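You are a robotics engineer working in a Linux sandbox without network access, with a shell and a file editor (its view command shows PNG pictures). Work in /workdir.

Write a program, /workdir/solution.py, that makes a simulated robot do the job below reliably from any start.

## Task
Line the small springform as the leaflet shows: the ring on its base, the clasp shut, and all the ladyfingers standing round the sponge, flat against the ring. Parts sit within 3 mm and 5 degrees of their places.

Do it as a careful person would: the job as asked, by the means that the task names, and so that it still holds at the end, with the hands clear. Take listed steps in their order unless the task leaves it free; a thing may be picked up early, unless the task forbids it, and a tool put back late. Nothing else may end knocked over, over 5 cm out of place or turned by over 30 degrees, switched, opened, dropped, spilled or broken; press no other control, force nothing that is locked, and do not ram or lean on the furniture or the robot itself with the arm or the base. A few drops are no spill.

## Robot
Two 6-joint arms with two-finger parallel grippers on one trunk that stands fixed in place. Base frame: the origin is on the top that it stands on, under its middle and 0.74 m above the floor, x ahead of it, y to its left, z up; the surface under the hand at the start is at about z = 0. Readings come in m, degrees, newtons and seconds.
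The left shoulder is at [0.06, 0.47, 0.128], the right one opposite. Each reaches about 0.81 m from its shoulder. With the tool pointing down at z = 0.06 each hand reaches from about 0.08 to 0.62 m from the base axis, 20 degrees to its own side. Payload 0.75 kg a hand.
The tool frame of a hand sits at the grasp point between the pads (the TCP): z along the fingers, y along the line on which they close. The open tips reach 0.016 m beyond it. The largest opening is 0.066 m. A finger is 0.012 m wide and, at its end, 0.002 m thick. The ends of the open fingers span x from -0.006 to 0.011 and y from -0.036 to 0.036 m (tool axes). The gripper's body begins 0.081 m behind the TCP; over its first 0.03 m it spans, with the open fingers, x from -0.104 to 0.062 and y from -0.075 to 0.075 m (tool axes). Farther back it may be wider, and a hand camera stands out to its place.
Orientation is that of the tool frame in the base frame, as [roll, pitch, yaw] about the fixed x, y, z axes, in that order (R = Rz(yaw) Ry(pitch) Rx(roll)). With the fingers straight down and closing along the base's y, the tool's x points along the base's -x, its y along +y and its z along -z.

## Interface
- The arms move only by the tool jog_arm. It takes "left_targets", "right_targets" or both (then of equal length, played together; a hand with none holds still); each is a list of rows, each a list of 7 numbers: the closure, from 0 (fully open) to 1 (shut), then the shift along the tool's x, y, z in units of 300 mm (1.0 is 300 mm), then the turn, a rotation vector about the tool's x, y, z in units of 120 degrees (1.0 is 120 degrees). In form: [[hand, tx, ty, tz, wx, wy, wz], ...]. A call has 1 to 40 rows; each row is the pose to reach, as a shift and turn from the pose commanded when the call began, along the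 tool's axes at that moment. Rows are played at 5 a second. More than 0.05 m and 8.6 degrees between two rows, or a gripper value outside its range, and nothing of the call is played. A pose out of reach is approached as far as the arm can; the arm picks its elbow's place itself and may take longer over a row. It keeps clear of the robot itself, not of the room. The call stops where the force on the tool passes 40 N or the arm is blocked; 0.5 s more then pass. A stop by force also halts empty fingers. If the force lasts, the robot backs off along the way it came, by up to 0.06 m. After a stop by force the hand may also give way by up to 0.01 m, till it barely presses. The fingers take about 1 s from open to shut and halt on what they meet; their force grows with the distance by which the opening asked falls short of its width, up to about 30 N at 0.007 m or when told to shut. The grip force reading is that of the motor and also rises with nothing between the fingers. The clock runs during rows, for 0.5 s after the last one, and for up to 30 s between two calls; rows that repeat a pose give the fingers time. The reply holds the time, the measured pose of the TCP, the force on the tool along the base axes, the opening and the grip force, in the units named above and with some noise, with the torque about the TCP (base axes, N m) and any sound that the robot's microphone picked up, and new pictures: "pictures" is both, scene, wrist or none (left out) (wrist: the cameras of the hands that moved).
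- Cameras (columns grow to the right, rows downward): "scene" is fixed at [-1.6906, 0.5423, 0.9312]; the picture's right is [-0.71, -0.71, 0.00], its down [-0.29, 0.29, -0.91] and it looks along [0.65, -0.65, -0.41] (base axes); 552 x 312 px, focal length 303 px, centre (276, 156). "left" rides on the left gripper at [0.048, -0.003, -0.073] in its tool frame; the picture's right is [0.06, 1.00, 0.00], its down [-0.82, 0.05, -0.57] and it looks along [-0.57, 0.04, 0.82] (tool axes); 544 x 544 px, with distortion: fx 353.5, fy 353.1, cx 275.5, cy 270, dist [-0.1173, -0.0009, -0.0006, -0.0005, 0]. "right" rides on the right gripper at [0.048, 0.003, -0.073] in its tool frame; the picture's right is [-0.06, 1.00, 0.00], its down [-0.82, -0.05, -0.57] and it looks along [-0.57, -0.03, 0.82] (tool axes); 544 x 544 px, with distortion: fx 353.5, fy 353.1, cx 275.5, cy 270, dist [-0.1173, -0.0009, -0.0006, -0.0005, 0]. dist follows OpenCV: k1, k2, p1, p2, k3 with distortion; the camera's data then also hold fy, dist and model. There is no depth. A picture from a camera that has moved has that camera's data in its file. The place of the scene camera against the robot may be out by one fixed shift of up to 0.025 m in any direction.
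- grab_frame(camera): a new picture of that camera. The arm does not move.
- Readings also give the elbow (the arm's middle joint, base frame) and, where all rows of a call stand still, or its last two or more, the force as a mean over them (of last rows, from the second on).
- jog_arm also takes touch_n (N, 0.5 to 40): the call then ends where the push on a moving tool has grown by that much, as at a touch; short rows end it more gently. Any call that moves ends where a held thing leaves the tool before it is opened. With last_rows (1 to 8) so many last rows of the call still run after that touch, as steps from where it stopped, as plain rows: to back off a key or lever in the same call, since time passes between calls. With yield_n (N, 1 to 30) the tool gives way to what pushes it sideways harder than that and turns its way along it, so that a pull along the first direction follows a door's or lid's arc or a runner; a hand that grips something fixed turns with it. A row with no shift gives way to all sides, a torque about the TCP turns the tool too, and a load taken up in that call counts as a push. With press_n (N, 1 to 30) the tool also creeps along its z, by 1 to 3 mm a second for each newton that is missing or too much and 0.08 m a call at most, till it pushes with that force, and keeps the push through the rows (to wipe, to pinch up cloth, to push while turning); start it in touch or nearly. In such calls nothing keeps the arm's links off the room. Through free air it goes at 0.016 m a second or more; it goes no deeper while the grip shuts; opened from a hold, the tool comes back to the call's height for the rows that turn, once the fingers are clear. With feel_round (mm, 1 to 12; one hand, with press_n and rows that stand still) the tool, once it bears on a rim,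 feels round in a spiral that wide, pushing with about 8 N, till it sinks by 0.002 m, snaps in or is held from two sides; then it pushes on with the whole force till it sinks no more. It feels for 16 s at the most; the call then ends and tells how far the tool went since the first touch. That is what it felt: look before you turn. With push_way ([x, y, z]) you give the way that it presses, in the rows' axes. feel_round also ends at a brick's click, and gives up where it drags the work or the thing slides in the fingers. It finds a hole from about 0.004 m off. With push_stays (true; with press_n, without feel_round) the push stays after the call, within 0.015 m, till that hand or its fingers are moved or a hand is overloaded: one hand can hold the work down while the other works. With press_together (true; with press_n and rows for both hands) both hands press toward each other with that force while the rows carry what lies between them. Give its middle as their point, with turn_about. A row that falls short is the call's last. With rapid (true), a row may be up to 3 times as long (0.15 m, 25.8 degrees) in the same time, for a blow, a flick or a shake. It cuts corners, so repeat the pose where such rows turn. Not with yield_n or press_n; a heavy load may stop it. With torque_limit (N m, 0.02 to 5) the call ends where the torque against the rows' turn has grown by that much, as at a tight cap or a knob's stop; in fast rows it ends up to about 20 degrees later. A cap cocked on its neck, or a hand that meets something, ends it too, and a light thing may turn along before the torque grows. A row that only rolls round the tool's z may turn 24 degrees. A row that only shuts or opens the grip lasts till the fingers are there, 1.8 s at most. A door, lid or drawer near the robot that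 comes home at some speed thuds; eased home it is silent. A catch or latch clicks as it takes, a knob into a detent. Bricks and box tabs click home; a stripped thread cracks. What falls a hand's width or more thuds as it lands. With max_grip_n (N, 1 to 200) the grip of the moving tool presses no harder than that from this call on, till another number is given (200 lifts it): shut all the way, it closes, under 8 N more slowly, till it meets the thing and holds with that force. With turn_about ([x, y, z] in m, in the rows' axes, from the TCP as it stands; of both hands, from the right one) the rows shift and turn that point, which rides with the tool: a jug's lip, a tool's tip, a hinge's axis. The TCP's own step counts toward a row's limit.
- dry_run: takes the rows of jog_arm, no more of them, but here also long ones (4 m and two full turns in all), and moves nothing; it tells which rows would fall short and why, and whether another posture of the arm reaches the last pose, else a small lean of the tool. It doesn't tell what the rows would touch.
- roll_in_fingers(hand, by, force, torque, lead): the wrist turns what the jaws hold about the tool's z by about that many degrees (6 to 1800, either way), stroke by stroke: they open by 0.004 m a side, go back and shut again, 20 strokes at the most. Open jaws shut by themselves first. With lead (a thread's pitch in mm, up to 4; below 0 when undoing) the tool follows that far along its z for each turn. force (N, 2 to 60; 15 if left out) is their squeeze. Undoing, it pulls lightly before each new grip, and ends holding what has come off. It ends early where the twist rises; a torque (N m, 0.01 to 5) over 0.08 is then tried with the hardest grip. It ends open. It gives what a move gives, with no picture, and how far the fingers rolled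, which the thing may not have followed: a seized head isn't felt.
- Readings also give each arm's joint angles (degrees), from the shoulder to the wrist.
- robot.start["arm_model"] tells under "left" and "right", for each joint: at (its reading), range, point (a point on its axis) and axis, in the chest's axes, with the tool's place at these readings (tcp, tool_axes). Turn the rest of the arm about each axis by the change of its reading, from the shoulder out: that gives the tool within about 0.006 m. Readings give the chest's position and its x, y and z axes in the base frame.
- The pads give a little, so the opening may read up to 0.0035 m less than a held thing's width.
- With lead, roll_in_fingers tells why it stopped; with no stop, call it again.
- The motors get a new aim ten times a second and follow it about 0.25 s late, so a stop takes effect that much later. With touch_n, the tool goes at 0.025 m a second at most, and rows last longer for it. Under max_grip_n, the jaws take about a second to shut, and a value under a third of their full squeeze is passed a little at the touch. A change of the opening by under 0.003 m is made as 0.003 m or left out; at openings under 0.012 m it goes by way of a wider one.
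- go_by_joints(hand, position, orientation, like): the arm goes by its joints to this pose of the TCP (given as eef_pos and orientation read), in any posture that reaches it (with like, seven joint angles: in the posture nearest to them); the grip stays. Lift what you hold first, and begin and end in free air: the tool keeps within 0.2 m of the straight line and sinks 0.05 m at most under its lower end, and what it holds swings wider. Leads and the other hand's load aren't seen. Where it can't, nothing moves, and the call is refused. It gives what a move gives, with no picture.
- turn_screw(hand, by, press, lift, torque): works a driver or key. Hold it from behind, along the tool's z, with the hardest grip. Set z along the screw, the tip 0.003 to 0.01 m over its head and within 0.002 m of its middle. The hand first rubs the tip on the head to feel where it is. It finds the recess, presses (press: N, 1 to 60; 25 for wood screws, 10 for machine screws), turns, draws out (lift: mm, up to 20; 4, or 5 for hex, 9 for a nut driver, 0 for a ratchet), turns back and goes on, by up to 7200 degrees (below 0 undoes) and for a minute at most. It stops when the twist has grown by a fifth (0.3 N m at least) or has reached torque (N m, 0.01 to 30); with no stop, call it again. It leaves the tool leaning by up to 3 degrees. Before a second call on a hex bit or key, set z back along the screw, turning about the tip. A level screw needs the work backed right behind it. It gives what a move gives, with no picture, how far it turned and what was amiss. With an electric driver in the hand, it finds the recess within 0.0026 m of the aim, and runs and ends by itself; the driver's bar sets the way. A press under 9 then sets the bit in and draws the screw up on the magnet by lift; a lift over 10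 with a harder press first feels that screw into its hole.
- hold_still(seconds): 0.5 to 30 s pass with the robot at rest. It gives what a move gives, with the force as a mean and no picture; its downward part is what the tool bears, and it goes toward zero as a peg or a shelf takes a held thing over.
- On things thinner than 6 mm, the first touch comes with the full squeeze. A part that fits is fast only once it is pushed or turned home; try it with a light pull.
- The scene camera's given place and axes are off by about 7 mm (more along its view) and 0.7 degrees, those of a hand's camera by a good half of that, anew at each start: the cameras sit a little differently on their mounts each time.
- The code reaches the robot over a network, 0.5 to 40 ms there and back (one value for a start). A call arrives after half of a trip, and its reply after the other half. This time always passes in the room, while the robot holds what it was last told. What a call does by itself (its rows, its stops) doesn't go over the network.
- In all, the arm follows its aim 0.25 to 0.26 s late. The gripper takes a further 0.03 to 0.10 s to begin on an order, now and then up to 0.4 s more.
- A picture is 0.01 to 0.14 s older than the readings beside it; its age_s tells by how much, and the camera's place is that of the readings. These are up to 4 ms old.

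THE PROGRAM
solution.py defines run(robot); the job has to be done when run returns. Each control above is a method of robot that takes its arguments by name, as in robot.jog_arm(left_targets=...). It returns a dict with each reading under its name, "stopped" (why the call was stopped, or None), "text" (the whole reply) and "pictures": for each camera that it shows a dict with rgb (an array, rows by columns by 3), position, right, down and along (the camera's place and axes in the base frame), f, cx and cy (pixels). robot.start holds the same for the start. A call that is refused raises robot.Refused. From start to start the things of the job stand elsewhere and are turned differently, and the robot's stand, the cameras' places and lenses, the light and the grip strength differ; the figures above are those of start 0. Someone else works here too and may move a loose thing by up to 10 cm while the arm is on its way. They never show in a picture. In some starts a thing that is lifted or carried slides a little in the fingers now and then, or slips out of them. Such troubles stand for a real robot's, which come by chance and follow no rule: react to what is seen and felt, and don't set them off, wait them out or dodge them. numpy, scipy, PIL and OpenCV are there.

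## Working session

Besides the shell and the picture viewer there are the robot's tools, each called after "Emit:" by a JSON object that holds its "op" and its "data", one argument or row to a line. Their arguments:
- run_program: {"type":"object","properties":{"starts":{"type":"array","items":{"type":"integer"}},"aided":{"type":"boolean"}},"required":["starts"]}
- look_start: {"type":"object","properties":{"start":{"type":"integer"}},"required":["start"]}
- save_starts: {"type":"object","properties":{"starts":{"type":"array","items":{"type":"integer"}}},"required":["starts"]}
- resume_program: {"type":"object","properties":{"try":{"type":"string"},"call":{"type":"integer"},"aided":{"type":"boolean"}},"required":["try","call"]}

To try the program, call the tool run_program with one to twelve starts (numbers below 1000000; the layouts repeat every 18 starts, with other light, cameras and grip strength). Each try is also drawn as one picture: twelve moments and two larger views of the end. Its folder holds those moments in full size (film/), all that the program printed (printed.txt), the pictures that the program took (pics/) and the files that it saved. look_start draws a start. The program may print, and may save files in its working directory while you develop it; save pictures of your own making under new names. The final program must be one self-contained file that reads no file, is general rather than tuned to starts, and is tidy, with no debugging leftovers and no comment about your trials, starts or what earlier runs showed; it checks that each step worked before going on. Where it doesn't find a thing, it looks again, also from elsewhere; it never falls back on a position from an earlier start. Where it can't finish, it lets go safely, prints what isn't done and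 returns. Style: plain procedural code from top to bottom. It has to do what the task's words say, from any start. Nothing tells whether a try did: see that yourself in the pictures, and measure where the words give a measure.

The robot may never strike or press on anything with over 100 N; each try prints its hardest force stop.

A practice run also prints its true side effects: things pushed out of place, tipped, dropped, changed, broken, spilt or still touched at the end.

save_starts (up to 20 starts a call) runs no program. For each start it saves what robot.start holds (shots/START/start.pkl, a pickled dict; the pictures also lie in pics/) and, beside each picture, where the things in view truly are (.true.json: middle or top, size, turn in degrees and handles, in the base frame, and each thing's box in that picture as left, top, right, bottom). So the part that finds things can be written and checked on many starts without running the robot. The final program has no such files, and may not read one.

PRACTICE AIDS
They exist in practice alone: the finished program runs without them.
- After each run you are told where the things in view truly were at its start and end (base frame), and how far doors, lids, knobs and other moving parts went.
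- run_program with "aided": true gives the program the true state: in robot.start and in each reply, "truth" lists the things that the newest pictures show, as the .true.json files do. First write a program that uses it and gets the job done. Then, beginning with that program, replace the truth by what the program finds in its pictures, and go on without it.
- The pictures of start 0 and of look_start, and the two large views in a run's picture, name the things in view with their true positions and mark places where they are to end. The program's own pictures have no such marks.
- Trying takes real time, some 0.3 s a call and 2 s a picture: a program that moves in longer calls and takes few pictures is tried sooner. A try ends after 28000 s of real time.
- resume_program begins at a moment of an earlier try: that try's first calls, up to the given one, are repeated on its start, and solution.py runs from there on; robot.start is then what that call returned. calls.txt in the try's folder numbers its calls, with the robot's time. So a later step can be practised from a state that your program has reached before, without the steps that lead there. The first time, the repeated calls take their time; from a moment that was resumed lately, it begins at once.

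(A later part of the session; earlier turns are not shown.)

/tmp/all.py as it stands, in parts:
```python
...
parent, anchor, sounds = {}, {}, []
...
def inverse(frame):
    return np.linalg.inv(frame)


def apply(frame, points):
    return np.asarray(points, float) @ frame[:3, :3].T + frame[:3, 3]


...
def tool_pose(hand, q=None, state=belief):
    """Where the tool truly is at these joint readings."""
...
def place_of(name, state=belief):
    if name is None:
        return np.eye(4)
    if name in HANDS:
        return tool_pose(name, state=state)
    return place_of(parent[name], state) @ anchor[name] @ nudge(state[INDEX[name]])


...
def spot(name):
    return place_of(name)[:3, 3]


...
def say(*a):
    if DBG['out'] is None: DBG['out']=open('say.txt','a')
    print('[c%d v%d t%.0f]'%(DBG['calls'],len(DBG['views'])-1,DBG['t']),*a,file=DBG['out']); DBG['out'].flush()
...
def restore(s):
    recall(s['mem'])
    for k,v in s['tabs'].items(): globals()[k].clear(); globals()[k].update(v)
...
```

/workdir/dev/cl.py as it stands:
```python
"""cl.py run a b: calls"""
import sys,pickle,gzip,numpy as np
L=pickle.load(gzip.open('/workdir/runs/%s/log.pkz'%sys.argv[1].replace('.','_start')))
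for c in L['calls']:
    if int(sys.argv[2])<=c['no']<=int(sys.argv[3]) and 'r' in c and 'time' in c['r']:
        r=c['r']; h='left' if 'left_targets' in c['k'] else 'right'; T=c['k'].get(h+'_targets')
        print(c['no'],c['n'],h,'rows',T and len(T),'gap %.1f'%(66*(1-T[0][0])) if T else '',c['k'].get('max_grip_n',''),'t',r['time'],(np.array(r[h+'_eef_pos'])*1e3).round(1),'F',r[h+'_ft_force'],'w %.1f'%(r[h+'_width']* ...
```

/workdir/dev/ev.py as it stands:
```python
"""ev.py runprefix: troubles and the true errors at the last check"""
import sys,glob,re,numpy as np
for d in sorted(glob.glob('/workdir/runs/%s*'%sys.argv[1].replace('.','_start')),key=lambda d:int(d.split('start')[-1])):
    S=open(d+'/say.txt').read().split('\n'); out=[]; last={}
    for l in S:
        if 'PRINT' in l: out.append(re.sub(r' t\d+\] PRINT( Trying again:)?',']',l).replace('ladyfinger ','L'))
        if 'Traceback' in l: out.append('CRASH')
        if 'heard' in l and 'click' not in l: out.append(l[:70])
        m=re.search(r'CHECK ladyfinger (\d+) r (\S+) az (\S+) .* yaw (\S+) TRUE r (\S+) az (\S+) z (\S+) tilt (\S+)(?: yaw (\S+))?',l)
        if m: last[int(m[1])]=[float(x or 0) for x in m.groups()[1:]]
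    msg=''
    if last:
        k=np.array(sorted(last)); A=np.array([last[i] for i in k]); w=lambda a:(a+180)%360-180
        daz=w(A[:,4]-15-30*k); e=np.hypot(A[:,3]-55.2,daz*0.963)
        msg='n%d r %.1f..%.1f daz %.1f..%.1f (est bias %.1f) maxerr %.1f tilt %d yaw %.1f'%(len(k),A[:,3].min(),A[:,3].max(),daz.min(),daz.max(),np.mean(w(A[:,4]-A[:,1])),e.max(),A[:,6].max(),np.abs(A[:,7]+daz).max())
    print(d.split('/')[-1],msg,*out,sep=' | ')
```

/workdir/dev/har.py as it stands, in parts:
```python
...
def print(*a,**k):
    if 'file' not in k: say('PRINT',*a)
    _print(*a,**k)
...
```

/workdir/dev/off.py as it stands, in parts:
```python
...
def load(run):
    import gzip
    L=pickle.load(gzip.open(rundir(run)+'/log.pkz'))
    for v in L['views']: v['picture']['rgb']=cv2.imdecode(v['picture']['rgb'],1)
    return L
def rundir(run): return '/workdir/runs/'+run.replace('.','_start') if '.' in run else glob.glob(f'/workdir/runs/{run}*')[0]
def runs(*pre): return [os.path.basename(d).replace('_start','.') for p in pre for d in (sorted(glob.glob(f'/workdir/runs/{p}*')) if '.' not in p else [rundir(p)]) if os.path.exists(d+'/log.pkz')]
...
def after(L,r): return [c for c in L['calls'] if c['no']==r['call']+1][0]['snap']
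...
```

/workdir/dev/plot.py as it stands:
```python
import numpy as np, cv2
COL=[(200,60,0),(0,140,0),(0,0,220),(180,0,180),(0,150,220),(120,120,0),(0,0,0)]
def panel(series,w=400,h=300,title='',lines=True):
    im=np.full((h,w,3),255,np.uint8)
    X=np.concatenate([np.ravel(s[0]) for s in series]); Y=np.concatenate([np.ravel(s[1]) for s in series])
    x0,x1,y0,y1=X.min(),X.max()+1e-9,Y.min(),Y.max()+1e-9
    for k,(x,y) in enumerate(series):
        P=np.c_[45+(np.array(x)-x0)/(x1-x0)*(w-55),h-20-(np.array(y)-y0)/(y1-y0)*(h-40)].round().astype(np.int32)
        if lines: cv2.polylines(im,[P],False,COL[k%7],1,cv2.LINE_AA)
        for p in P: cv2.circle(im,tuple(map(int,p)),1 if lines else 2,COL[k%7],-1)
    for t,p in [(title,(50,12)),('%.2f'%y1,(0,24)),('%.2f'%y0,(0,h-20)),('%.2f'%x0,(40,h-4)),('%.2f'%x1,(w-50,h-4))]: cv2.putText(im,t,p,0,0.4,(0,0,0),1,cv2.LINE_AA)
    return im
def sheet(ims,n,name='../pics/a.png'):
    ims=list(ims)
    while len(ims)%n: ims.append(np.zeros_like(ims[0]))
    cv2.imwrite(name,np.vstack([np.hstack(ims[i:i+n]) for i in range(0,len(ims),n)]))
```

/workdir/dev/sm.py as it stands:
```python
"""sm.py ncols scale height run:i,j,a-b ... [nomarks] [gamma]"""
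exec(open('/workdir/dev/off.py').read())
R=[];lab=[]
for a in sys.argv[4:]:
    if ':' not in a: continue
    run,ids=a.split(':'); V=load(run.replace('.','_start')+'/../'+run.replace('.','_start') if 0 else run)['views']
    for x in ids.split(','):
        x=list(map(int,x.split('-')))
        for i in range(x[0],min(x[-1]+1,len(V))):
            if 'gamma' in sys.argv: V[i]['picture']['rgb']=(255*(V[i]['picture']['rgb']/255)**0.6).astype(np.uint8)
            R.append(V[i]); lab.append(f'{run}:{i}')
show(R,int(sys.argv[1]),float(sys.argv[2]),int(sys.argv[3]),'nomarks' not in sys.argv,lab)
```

View /workdir/pics/a.png

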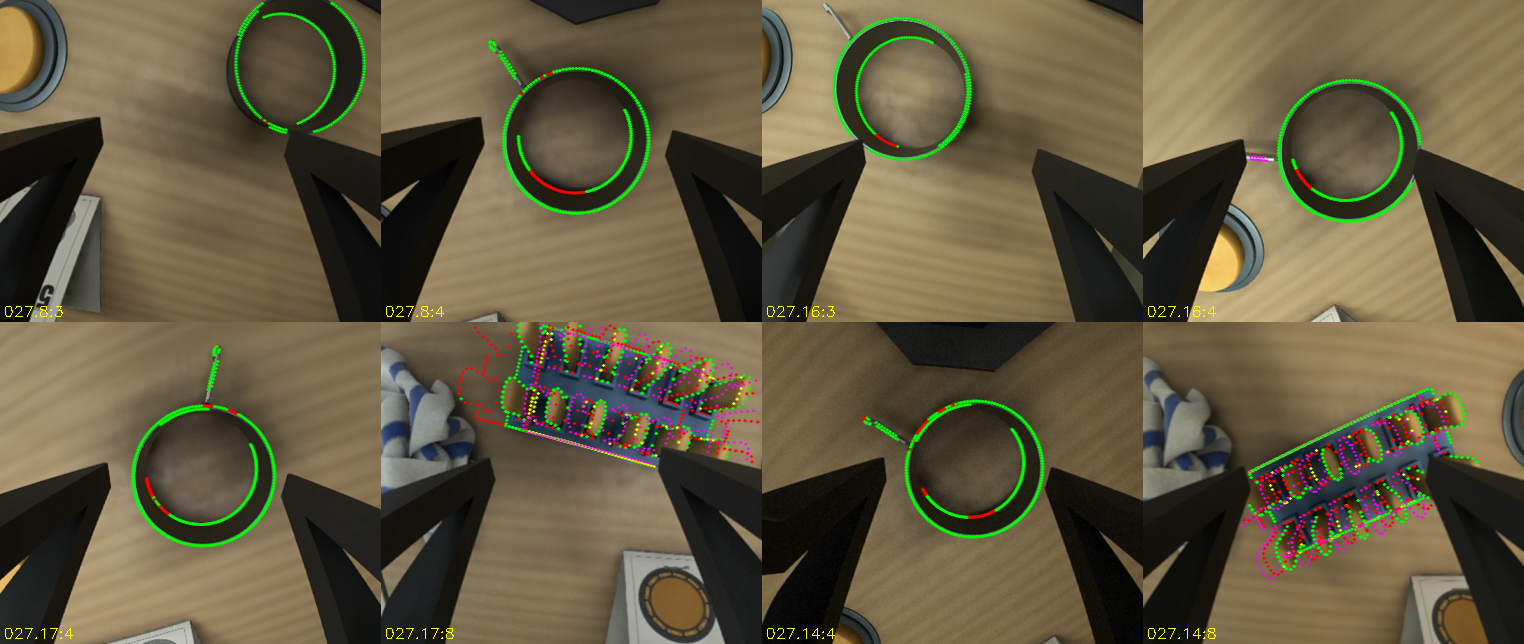

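```bash
cd /workdir/dev; grep -v "lever" ../runs/024_start11/say.txt | sed -n 17,62p | cut -c1-150; python3 sm.py 4 0.7 460 024.11:8,11,12,13,14,15,16,17
```

```text
[c12 v6 t13] move left [316.6 335.1  43. ] yaw -41 err [-0.1 -0.5 -0.3] [-0.3  0.1 -0.2] F [0.8, 0.5, 3.1] w 30.0
[c13 v7 t13]   fit ring OK n73 q0.88 chi3 d0.9 (273.6 291.1 -0.0 yaw -160.8 lean 0.0) 
[c14 v7 t15] grip left (0,) {} w 3.0 f 33.1 F [0.9, 0.0, 3.1]
[c15 v7 t16] move left [317.5 334.   93. ] yaw -41 err [-0.7 -0.2  0.3] [-0.  -0.1  0.5] F [1.0, 0.0, -6.3] w 3.0
[c16 v8 t16]   fit ring OK n32 q0.66 chi4 d1.8 (4.3 -62.3 41.4 | 154.6 -89.5 -0.6) left
[c16 v8 t16]   fit ring OK n29 q0.79 chi0 d2.3 (4.0 -62.9 40.8 | 154.9 -89.6 -0.6) left
[c17 v8 t21] move left [316.8  98.2  88.1] yaw 6 err [-2.   0.4 -5.1] [0.8 0.3 0. ] F [-5.2, 6.9, -1.0] w 3.0
[c18 v9 t21]   fit ring OK n31 q0.81 chi1 d0.9 (4.6 -62.6 40.5 | 154.8 -89.6 0.4) left
[c18 v9 t21]   fit ring OK n29 q0.90 chi1 d3.4 (6.6 -62.7 38.6 | 154.2 -89.2 -0.7) left
[c18 v9 t21]   fit base OK n75 q0.75 chi2 d1.8 (319.3 34.3 -0.0 yaw -90.0 lean 0.0) 
[c19 v9 t22] move left [318.7  98.1  70.3] yaw 6 err [-1.5 -1.3 -2.2] [ 0.  -0.1  0.3] F [0.9, -0.6, 3.2] w 3.0
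[c20 v10 t22]   fit ring OK n29 q0.79 chi1 d0.4 (6.4 -62.8 38.9 | 153.9 -89.1 -1.8) left
[c20 v10 t22]   fit ring OK n28 q0.86 chi1 d2.0 (8.3 -63.1 37.8 | 153.3 -88.8 -4.5) left
[c20 v10 t22]   fit base OK n60 q0.75 chi1 d0.4 (319.3 34.5 -0.0 yaw -90.0 lean 0.0) 
[c21 v10 t23] move left [318.8  98.5  60.2] yaw 6 err [-0.2 -0.1  0.5] [ 0.2  0.1 -0.2] F [4.9, -7.2, -1.7] w 3.0
[c22 v11 t23]   fit ring OK n29 q0.79 chi0 d0.4 (8.4 -62.9 38.0 | 153.1 -88.6 -4.7) left
[c22 v11 t23]   fit ring OK n28 q0.75 chi1 d2.7 (10.0 -64.1 36.0 | 153.3 -88.9 -8.3) left
[c22 v11 t23]   fit base OK n32 q0.94 chi2 d0.5 (319.5 34.5 -0.0 yaw -90.0 lean 0.0) 
[c23 v11 t25] move left [318.9  98.4  51.3] yaw 6 err [1.2 0.5 0.8] [-0.2  0.1  0.3] F [-1.5, 2.4, 3.5] w 3.0
[c24 v12 t25]   fit ring OK n23 q1.00 chi1 d0.7 (7.9 -62.9 38.3 | 152.8 -88.5 -6.2) left
[c24 v12 t25]   fit base OK n27 q0.81 chi0 d0.1 (319.4 34.5 -0.0 yaw -90.0 lean 0.0) 
[c25 v12 t26] move left [317.6  98.2  44.9] yaw 6 err [5.2 0.6 3.3] [-0.5 -0.4  0.5] F [3.0, 0.1, 8.5] w 3.0
[c26 v13 t26]   fit ring OK n23 q0.91 chi8 d1.7 (6.9 -63.4 39.1 | 152.1 -88.2 -9.7) left
[c26 v13 t26]   fit ring OK n23 q1.00 chi2 d1.9 (8.9 -63.1 39.8 | 150.6 -87.3 -12.9) left
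[c27 v13 t27] move left [315.1  97.8  41.3] yaw 6 err [6.5 0.7 6.7] [-0.7 -0.6  0.6] F [6.2, -3.1, 5.4] w 3.0
[c28 v14 t27]   fit ring OK n23 q1.00 chi10 d1.5 (8.1 -63.4 40.7 | 149.7 -87.0 -17.0) left
[c29 v14 t28] grip left (18,) {} w 18.0 f 0.1 F [1.5, -3.2, 0.8]
[c30 v14 t30] move left [312.4  94.7 110. ] yaw 5 err [-7.7 -1.7 -6.9] [ 0.7  0.9 -0.4] F [0.6, -1.0, -3.9] w 18.0
[c31 v15 t30]   fit base OK n84 q1.00 chi1 d0.4 (318.8 34.8 -0.0 yaw -90.0 lean 0.0) 
[c31 v15 t30]   fit ring OK n71 q0.79 chi22 d7.8 (-1.1 1.1 10.7 yaw -24.7 lean 7.0) base
[c32 v15 t32] move left [305.8  93.3 135. ] yaw 5 err [-3.1 -1.8 -3.5] [ 0.1 -0.2  0.1] F [1.2, -0.4, -5.1] w 18.0
[c33 v15 t34] move left [266.8 115.1 135. ] yaw -59 err [-0.6 -0.1  2.3] [-0.1 -0.3 -0. ] F [2.4, -7.3, 0.6] w 66.0
[c34 v16 t34]   fit base OK n150 q0.96 chi1 d1.2 (318.6 35.1 -0.0 yaw -94.5 lean 0.0) 
[c34 v16 t34]   fit ring FAIL n145 q0.91 chi84 d0.0 (-1.1 1.2 10.7 yaw -24.7 lean 7.1) base
[c34 v16 t34] PRINT Trying again: the ring does not sit on the base
[c35 v16 t37] move left [217.2  -2.3 162.8] yaw 14 err [-0.7 -0.2 -2.9] [ 0.9  0.2 -0.5] F [-1.5, 12.9, -3.5] w 66.0
[c36 v17 t37]   fit ring OK n198 q0.62 chi29 d6.1 (334.0 36.1 0.1 yaw -119.2 lean 0.0) 
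[c36 v17 t37]   fit ring FAIL n231 q0.16 chi2 d0.0 (289.8 24.0 0.0 yaw -119.2 lean 0.0) 
[c36 v17 t37]   fit ring FAIL n256 q0.26 chi4 d0.0 (497.8 32.0 0.0 yaw -119.2 lean 0.0) 
[c37 v17 t40] move left [259.4 131.5 157.3] yaw -59 err [0.6 0.  2.5] [-0.4 -0.1  0.3] F [2.7, -7.5, 1.2] w 66.0
[c38 v18 t40]   fit ring OK n222 q0.65 chi31 d8.2 (333.1 38.8 0.1 yaw -119.1 lean 0.1) 
[c38 v18 t40]   fit ring OK n223 q0.65 chi5 d0.6 (333.7 39.0 0.2 yaw -111.6 lean 0.1) 
[c39 v18 t43] move left [329.3 101.1 135. ] yaw 8 err [-0.7  0.9 -2. ] [ 0.1  0.2 -0.5] F [-6.4, 7.9, -2.8] w 30.0
[c40 v18 t44] move left [329.3 101.1  88.2] yaw 8 err [-0.2 -0.1 -0.7] [-0.2  0.2 -0. ] F [0.0, -1.2, 3.6] w 30.0
[c41 v19 t44]   fit ring OK n71 q0.79 chi6 d1.8 (334.1 39.9 0.1 yaw -111.6 lean 0.1) 
[c42 v19 t46] move left [329.1 101.8  71.1] yaw 8 err [ 0.5 -0.4 -0.5] [-0.4  0.2  0.8] F [1.6, 0.2, 2.2] w 30.0
```

View /workdir/pics/a.png

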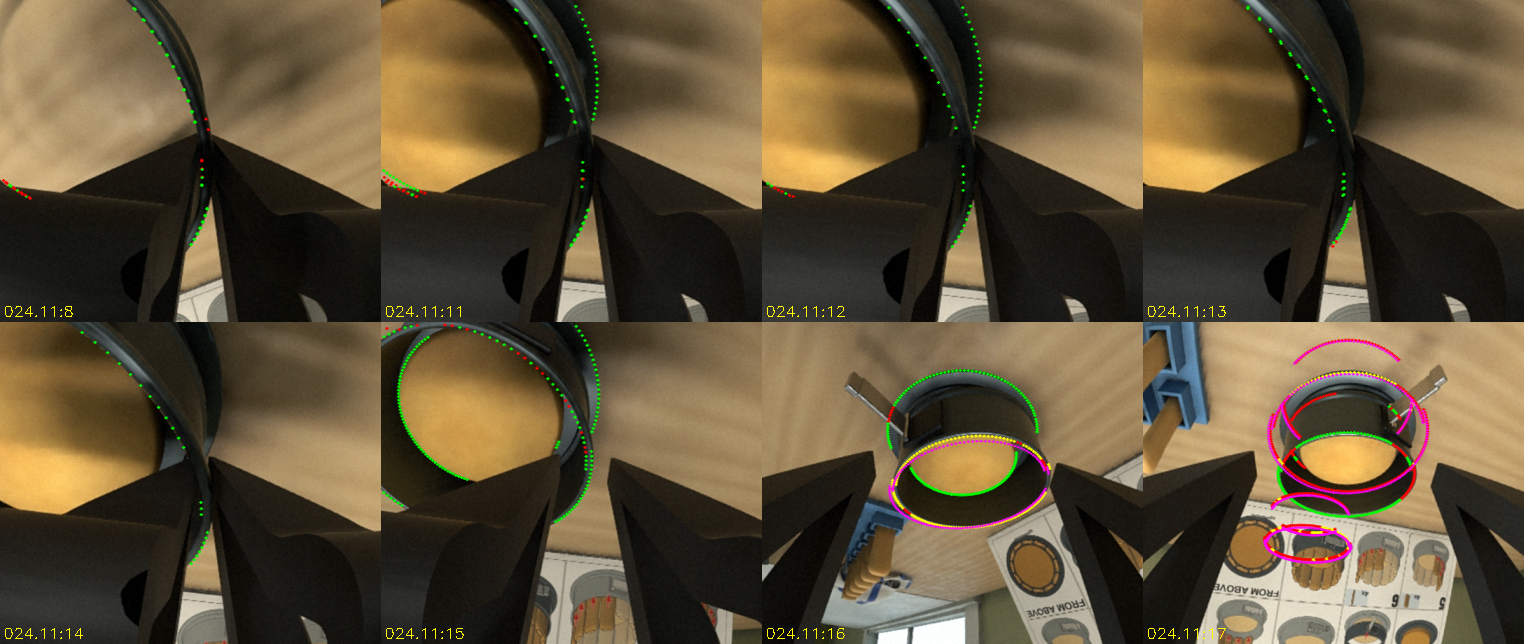

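```bash
cd /workdir/dev; cat > t10.py <<'E'
exec(open('/workdir/dev/off.py').read())
import gzip
for run in runs('022','024'):
    L=pickle.load(gzip.open(rundir(run)+'/log.pkz')); out=[]
    for i,r in enumerate(L['views'][:16]):
        restore(after(L,r))
        if parent.get('ring')!='left': continue
        T={t['name']:t for t in r['truth']}
        if 'small pan base' not in T or 'small pan ring' not in T: continue
        ring=np.array(T['small pan ring']['centre'])*1000; base=np.array(T['small pan base']['centre'])*1000
        p=ring+(spot('base')-base)*(1,1,0); est=apply(place_of('ring'),(0,0,26)); I=inverse(tool_pose('left'))
        out.append('%s t%s e%s'%(apply(I,p).round(1),T['small pan ring'].get('tilt'),apply(I,est).round(1)))
    print(run,*out[0:4:3],sep=' | ')
E
python3 t10.py
```

```text
022.0 | [  1.7 -65.6  18.3] t2 e[  3.4 -62.9  14.9] | [  5.1 -63.6  15.9] t1 e[  3.4 -62.8  14.8]
022.1
022.3 | [  1.1 -63.8  15.4] t0 e[  2.9 -62.9  14.6] | [  3.9 -62.2  16.4] t1 e[  3.4 -62.7  14.8]
022.4 | [  2.8 -63.5  18.4] t1 e[  3.7 -63.1  17.4] | [  5.  -62.4  19. ] t1 e[  4.2 -62.9  17.7]
022.5 | [ -0.  -62.   17.6] t0 e[  3.7 -63.2  17. ] | [  4.1 -62.6  18.4] t0 e[  3.9 -63.2  16.8]
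022.6 | [  4.5 -65.1  17.3] t1 e[  3.2 -62.4  17. ] | [  4.2 -61.8  18.1] t1 e[  3.8 -62.3  17.3]
022.7
022.8 | [  5.  -59.8  17.2] t2 e[  4.7 -61.4  15.2] | [  4.5 -60.4  18.2] t2 e[  4.7 -61.4  15.2]
024.1 | [ 3.8 63.2 16.5] t0 e[ 3.3 63.  16.3] | [ 4.5 63.  17.6] t1 e[ 3.6 62.8 16. ]
024.10 | [  0.  -65.1  16.7] t0 e[  4.  -62.8  15.1] | [  4.2 -62.7  16.2] t1 e[  3.7 -62.8  15.2]
024.11 | [  2.4 -63.8  16.7] t1 e[  3.6 -63.2  14.8] | [  3.4 -62.8  17. ] t5 e[  6.5 -63.4  12.1]
024.12 | [  6.2 -59.3  15.9] t0 e[  3.2 -62.7  15.4] | [  3.8 -62.7  17.1] t1 e[  3.3 -62.6  15.2]
024.13 | [ -0.8 -65.5  18.3] t0 e[  3.6 -62.8  16.1] | [  2.4 -63.5  18.1] t3 e[  4.  -62.2  17.6]
024.14 | [ 1.5 59.7 17.9] t1 e[ 1.6 63.1 16.7] | [ 1.9 62.5 18. ] t0 e[ 1.7 63.2 17. ]
024.15 | [  4.8 -67.9  17.5] t1 e[  2.9 -63.1  16.6] | [  2.6 -63.   19.2] t1 e[  2.  -63.1  17.6]
024.7 | [-4.6 64.7 17. ] t0 e[ 1.1 62.8 16.4] | [ 2.2 62.1 17.3] t1 e[ 1.4 62.6 16.9]
024.8 | [ 4.8 60.8 15.8] t0 e[ 1.5 62.6 15.2] | [ 2.3 63.  16.2] t2 e[ 1.9 62.6 15.1]
024.9 | [  1.8 -62.1  15.5] t0 e[  4.3 -62.8  14.1] | [  5.3 -62.   16.1] t1 e[  3.8 -62.8  14.1]
```

```bash
cd /workdir/dev; python3 ev.py 022 | cut -c1-420; cat > sl.py <<'E'
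"""sl.py runs: changes of the held pose between views"""
import sys,glob,re,numpy as np
from scipy.spatial.transform import Rotation as R
for p in sys.argv[1:]:
  for d in sorted(glob.glob('/workdir/runs/%s*'%p),key=lambda d:int(d.split('start')[-1])):
    H={}
    for l in open(d+'/say.txt'):
        m=re.match(r'\[c(\d+) v(\d+) .*fit ladyfinger (\d+) OK n\d+ q(\S+) .*\((.*)\) right',l)
        if m:
            k=(int(m[3]),int(m[1])); q=float(m[4])
            if k not in H or q>H[k][0]+0.04: H[k]=(q,np.array(m[5].replace('|','').split(),float))
    K=list(H); out=[]
    for a,b in zip([None]+K,K):
        p1=H[b][1]; p0=H[a][1] if a and a[0]==b[0] else np.array([4,0,36,0,180,0.])
        ax=lambda p:R.from_rotvec(p[3:],degrees=True).apply([0,0,1])
        dz=p1[2]-p0[2]; da=np.degrees(ax(p1)[0]-ax(p0)[0])
        if abs(dz)>(2 if a and a[0]==b[0] else 3) or abs(da)>3: out.append('L%d c%d dx%.1f dz%.1f rot%.1f'%(*b,p1[0]-p0[0],dz,da))
    print(d.split('/')[-1],len({k[0] for k in K}),*out,sep=' | ')
E
python3 sl.py 021 022 024; python3 sm.py 4 0.7 460 024.15:85-88 nomarks
```

```text
022_start0 | n4 r 54.5..56.9 daz -0.9..1.7 (est bias -0.3) maxerr 1.7 tilt 1 yaw 1.7 | [c186 v65] L5 has slipped | [c189 v67] L5 has slipped | [c192 v69] L5 has slipped | [c195 v71] L5 has slipped
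022_start1 |  | [c15 v7] the ring has been moved | [c21 v9] the ring has been moved | [c27 v11] the ring has been moved | [c33 v13] the ring has been moved
022_start3 | n12 r 53.4..56.6 daz -1.5..3.4 (est bias 0.6) maxerr 3.3 tilt 0 yaw 3.4 | [c53 v20] the lever did not swing over
022_start4 | n12 r 54.4..56.9 daz -1.8..0.7 (est bias -0.1) maxerr 1.8 tilt 0 yaw 1.8 | [c51 v19] the lever did not swing over
022_start5 | n12 r 53.2..56.7 daz -2.9..1.9 (est bias -0.4) maxerr 3.4 tilt 0 yaw 2.9 | [c258 v95] L8 is not seen in the pan | [c272 v97] L8 is not at its place
022_start6 | n3 r 55.1..55.5 daz 1.1..2.4 (est bias 0.1) maxerr 2.3 tilt 0 yaw 2.4 | [c8 v4] the ring has been moved | [c168 v58] L3 is not at its place | [c186 v62] L3 is not at its place | [c204 v66] L3 is not at its place | [c218 v68] L3 is not at its place
022_start7 |  | [c14 v6] the left arm was stopped: out of reach | [c22 v9] the left arm was stopped: out of reach | [c30 v12] the left arm was stopped: out of reach | [c38 v15] the left arm was stopped: out of reach
022_start8 |  | [c20 v9] the ring has slipped | [c23 v11] the ring has slipped | [c25 v13] the ring has slipped | [c27 v15] the ring has slipped
021_start2 | 12 | L4 c180 dx-1.8 dz-0.3 rot3.9 | L5 c202 dx-1.1 dz-0.1 rot4.1 | L6 c224 dx-0.7 dz-1.2 rot3.3 | L9 c290 dx-2.4 dz-3.1 rot2.9
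022_start0 | 5
022_start1 | 0
022_start3 | 12 | L9 c302 dx-1.9 dz-0.7 rot3.3 | L10 c323 dx-0.8 dz-0.8 rot4.1 | L11 c344 dx-1.2 dz-1.9 rot3.5 | L12 c367 dx-0.5 dz-0.2 rot3.1
022_start4 | 12
022_start5 | 12 | L8 c246 dx-2.9 dz-1.3 rot3.2
022_start6 | 3 | L1 c110 dx-0.9 dz-4.2 rot0.8 | L3 c214 dx-2.1 dz-2.6 rot1.2
022_start7 | 0
022_start8 | 0
024_start1 | 12
024_start7 | 12 | L11 c369 dx-1.5 dz-3.1 rot0.8
024_start8 | 0
024_start9 | 12 | L3 c158 dx-2.6 dz-0.6 rot3.3 | L4 c179 dx-1.0 dz-2.9 rot5.2 | L5 c200 dx-0.7 dz-1.1 rot4.1 | L6 c221 dx-1.2 dz-0.4 rot4.2 | L8 c275 dx-1.1 dz-0.4 rot3.3 | L10 c321 dx-0.8 dz-1.3 rot3.9 | L11 c344 dx-0.2 dz0.5 rot4.0
024_start10 | 12 | L4 c171 dx-2.7 dz0.6 rot3.9 | L5 c194 dx-1.1 dz-1.3 rot3.2 | L6 c215 dx-0.9 dz-0.4 rot4.6 | L9 c290 dx-0.7 dz0.2 rot4.2 | L10 c313 dx-1.4 dz-1.1 rot4.7 | L11 c334 dx0.2 dz0.4 rot3.2 | L12 c355 dx-2.6 dz-0.4 rot4.9
024_start11 | 0
024_start12 | 12 | L4 c186 dx-1.0 dz-1.6 rot3.3 | L6 c228 dx-1.5 dz-1.2 rot3.1 | L10 c324 dx-1.7 dz-0.9 rot3.3 | L10 c326 dx1.7 dz-2.9 rot1.5 | L11 c345 dx-1.7 dz0.3 rot3.4 | L12 c366 dx-1.5 dz-1.2 rot3.8
024_start13 | 5
024_start14 | 7 | L3 c158 dx-1.5 dz-3.6 rot3.0 | L4 c179 dx-2.5 dz-1.8 rot4.7 | L5 c202 dx-3.1 dz-0.6 rot3.7
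024_start15 | 4
```

View /workdir/pics/a.png

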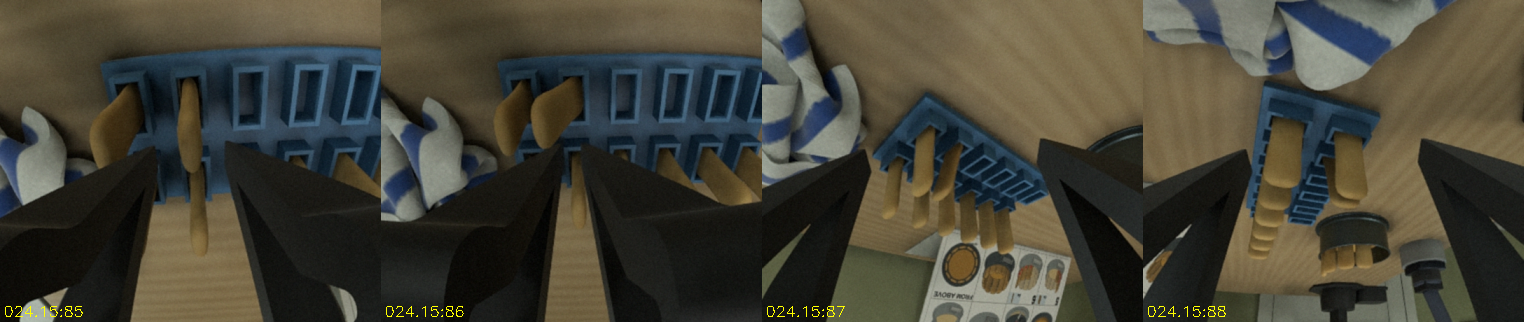

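```bash
cd /workdir/dev; python3 cl.py 022.0 180 186; grep "^\[c18[3-6] " ../runs/022_start0/say.txt | cut -c1-150; python3 cl.py 022.8 14 20; python3 cl.py 024.15 231 232; cat ../runs/024_start15/printed.txt | head -5; python3 sm.py 4 0.7 460 022.0:64,65 022.8:8,9
```

```text
180 jog_arm right rows 4 gap 20.0  t 219.1 [ 302.8 -260.2   89.7] F [0.3, 0.9, 3.7] w 20.9 0.0 ["right joints allow a turn about the tool's z of: [130.0, -21"]
181 jog_arm right rows 1 gap 11.3 200 t 220.0 [ 302.5 -260.4   88.8] F [0.1, 1.6, 3.7] w 11.0 0.0 ["right joints allow a turn about the tool's z of: [130.0, -21"]
182 jog_arm right rows 1 gap 7.5 8 t 221.2 [ 302.5 -260.4   88.7] F [0.9, 1.4, 5.7] w 9.2 10.2 ["right joints allow a turn about the tool's z of: [130.0, -21"]
183 jog_arm right rows 8 gap 7.5  t 223.4 [ 303.2 -262.5  180.5] F [0.3, 1.0, -5.4] w 9.2 9.9 ["right joints allow a turn about the tool's z of: [130.0, -21"]
185 jog_arm right rows 13 gap 7.5  t 226.6 [193.7 -62.7 173.2] F [-2.7, -10.0, -2.8] w 9.2 10.2 ["right joints allow a turn about the tool's z of: [50.0, -290"]
[c183 v63 t223] move right [ 303.7 -262.7  178. ] yaw -1 err [ 0.6 -1.2  1.6] [-0.2 -0.1 -0. ] F [0.3, 1.0, -5.4] w 9.2
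[c184 v64 t223]   fit ladyfinger 5 OK n59 q1.00 chi2 d1.0 (2.6 0.6 35.5 | 0.5 177.6 -1.4) right
[c185 v64 t227] move right [200.5 -64.  176.4] yaw -54 err [-2.3  0.5 -3.8] [-0.2  0.3  0.2] F [-2.7, -10.0, -2.8] w 9.2
[c186 v65 t227]   fit ladyfinger 5 FAIL n58 q0.81 chi1 d0.0 (2.6 0.6 35.5 | 0.5 177.6 -1.4) right
[c186 v65 t227]   fit ladyfinger 5 FAIL n57 q0.75 chi0 d0.0 (2.6 0.6 35.5 | 0.5 177.6 -1.4) right
[c186 v65 t227]   fit ladyfinger 5 FAIL n81 q0.59 chi4 d0.0 (2.6 0.6 35.5 | 0.5 177.6 -1.4) right
[c186 v65 t227] PRINT Trying again: ladyfinger 5 has slipped
14 jog_arm left rows 4 gap 30.0  t 23.1 [232.2 442.   70.2] F [-0.7, 0.5, 3.4] w 29.9 0.2 ["left joints allow a turn about the tool's z of: [230.0, -120"]
16 jog_arm left rows 5 gap 30.0  t 24.7 [231.5 442.4  43.8] F [0.4, -2.4, 2.8] w 29.9 0.0 ["left joints allow a turn about the tool's z of: [220.0, -120"]
18 jog_arm left rows 2 gap 0.0 200 t 26.0 [231.1 442.5  43. ] F [1.1, -1.0, 2.2] w 3.1 33.2 ["left joints allow a turn about the tool's z of: [220.0, -120"]
19 jog_arm left rows 5 gap 0.0  t 27.6 [231.  445.2  94.6] F [0.2, 0.5, -6.2] w 3.1 33.1 ["left joints allow a turn about the tool's z of: [220.0, -120"]
231 jog_arm right rows 1 gap 8.2 8 t 306.8 [ 293.2 -277.1   89. ] F [0.7, -0.5, 4.7] w 9.4 6.5 ["right joints allow a turn about the tool's z of: [130.0, -21"]
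232 jog_arm right rows 8 gap 8.2  t 308.7 [ 290.5 -278.2  138.1] F [2.4, 1.4, 1.2] w 7.4 0.0 ["right joints allow a turn about the tool's z of: [130.0, -21", 'stopped in row 5 (right hand): the held thing left the tool;']
Trying again: the clasp was not found
Trying again: the clasp was not found
Trying again: the right arm was stopped: stopped in row 5 (right hand): the held thing left the tool; the commanded pose is now the measured one
 the commanded pose is now the measured one
```

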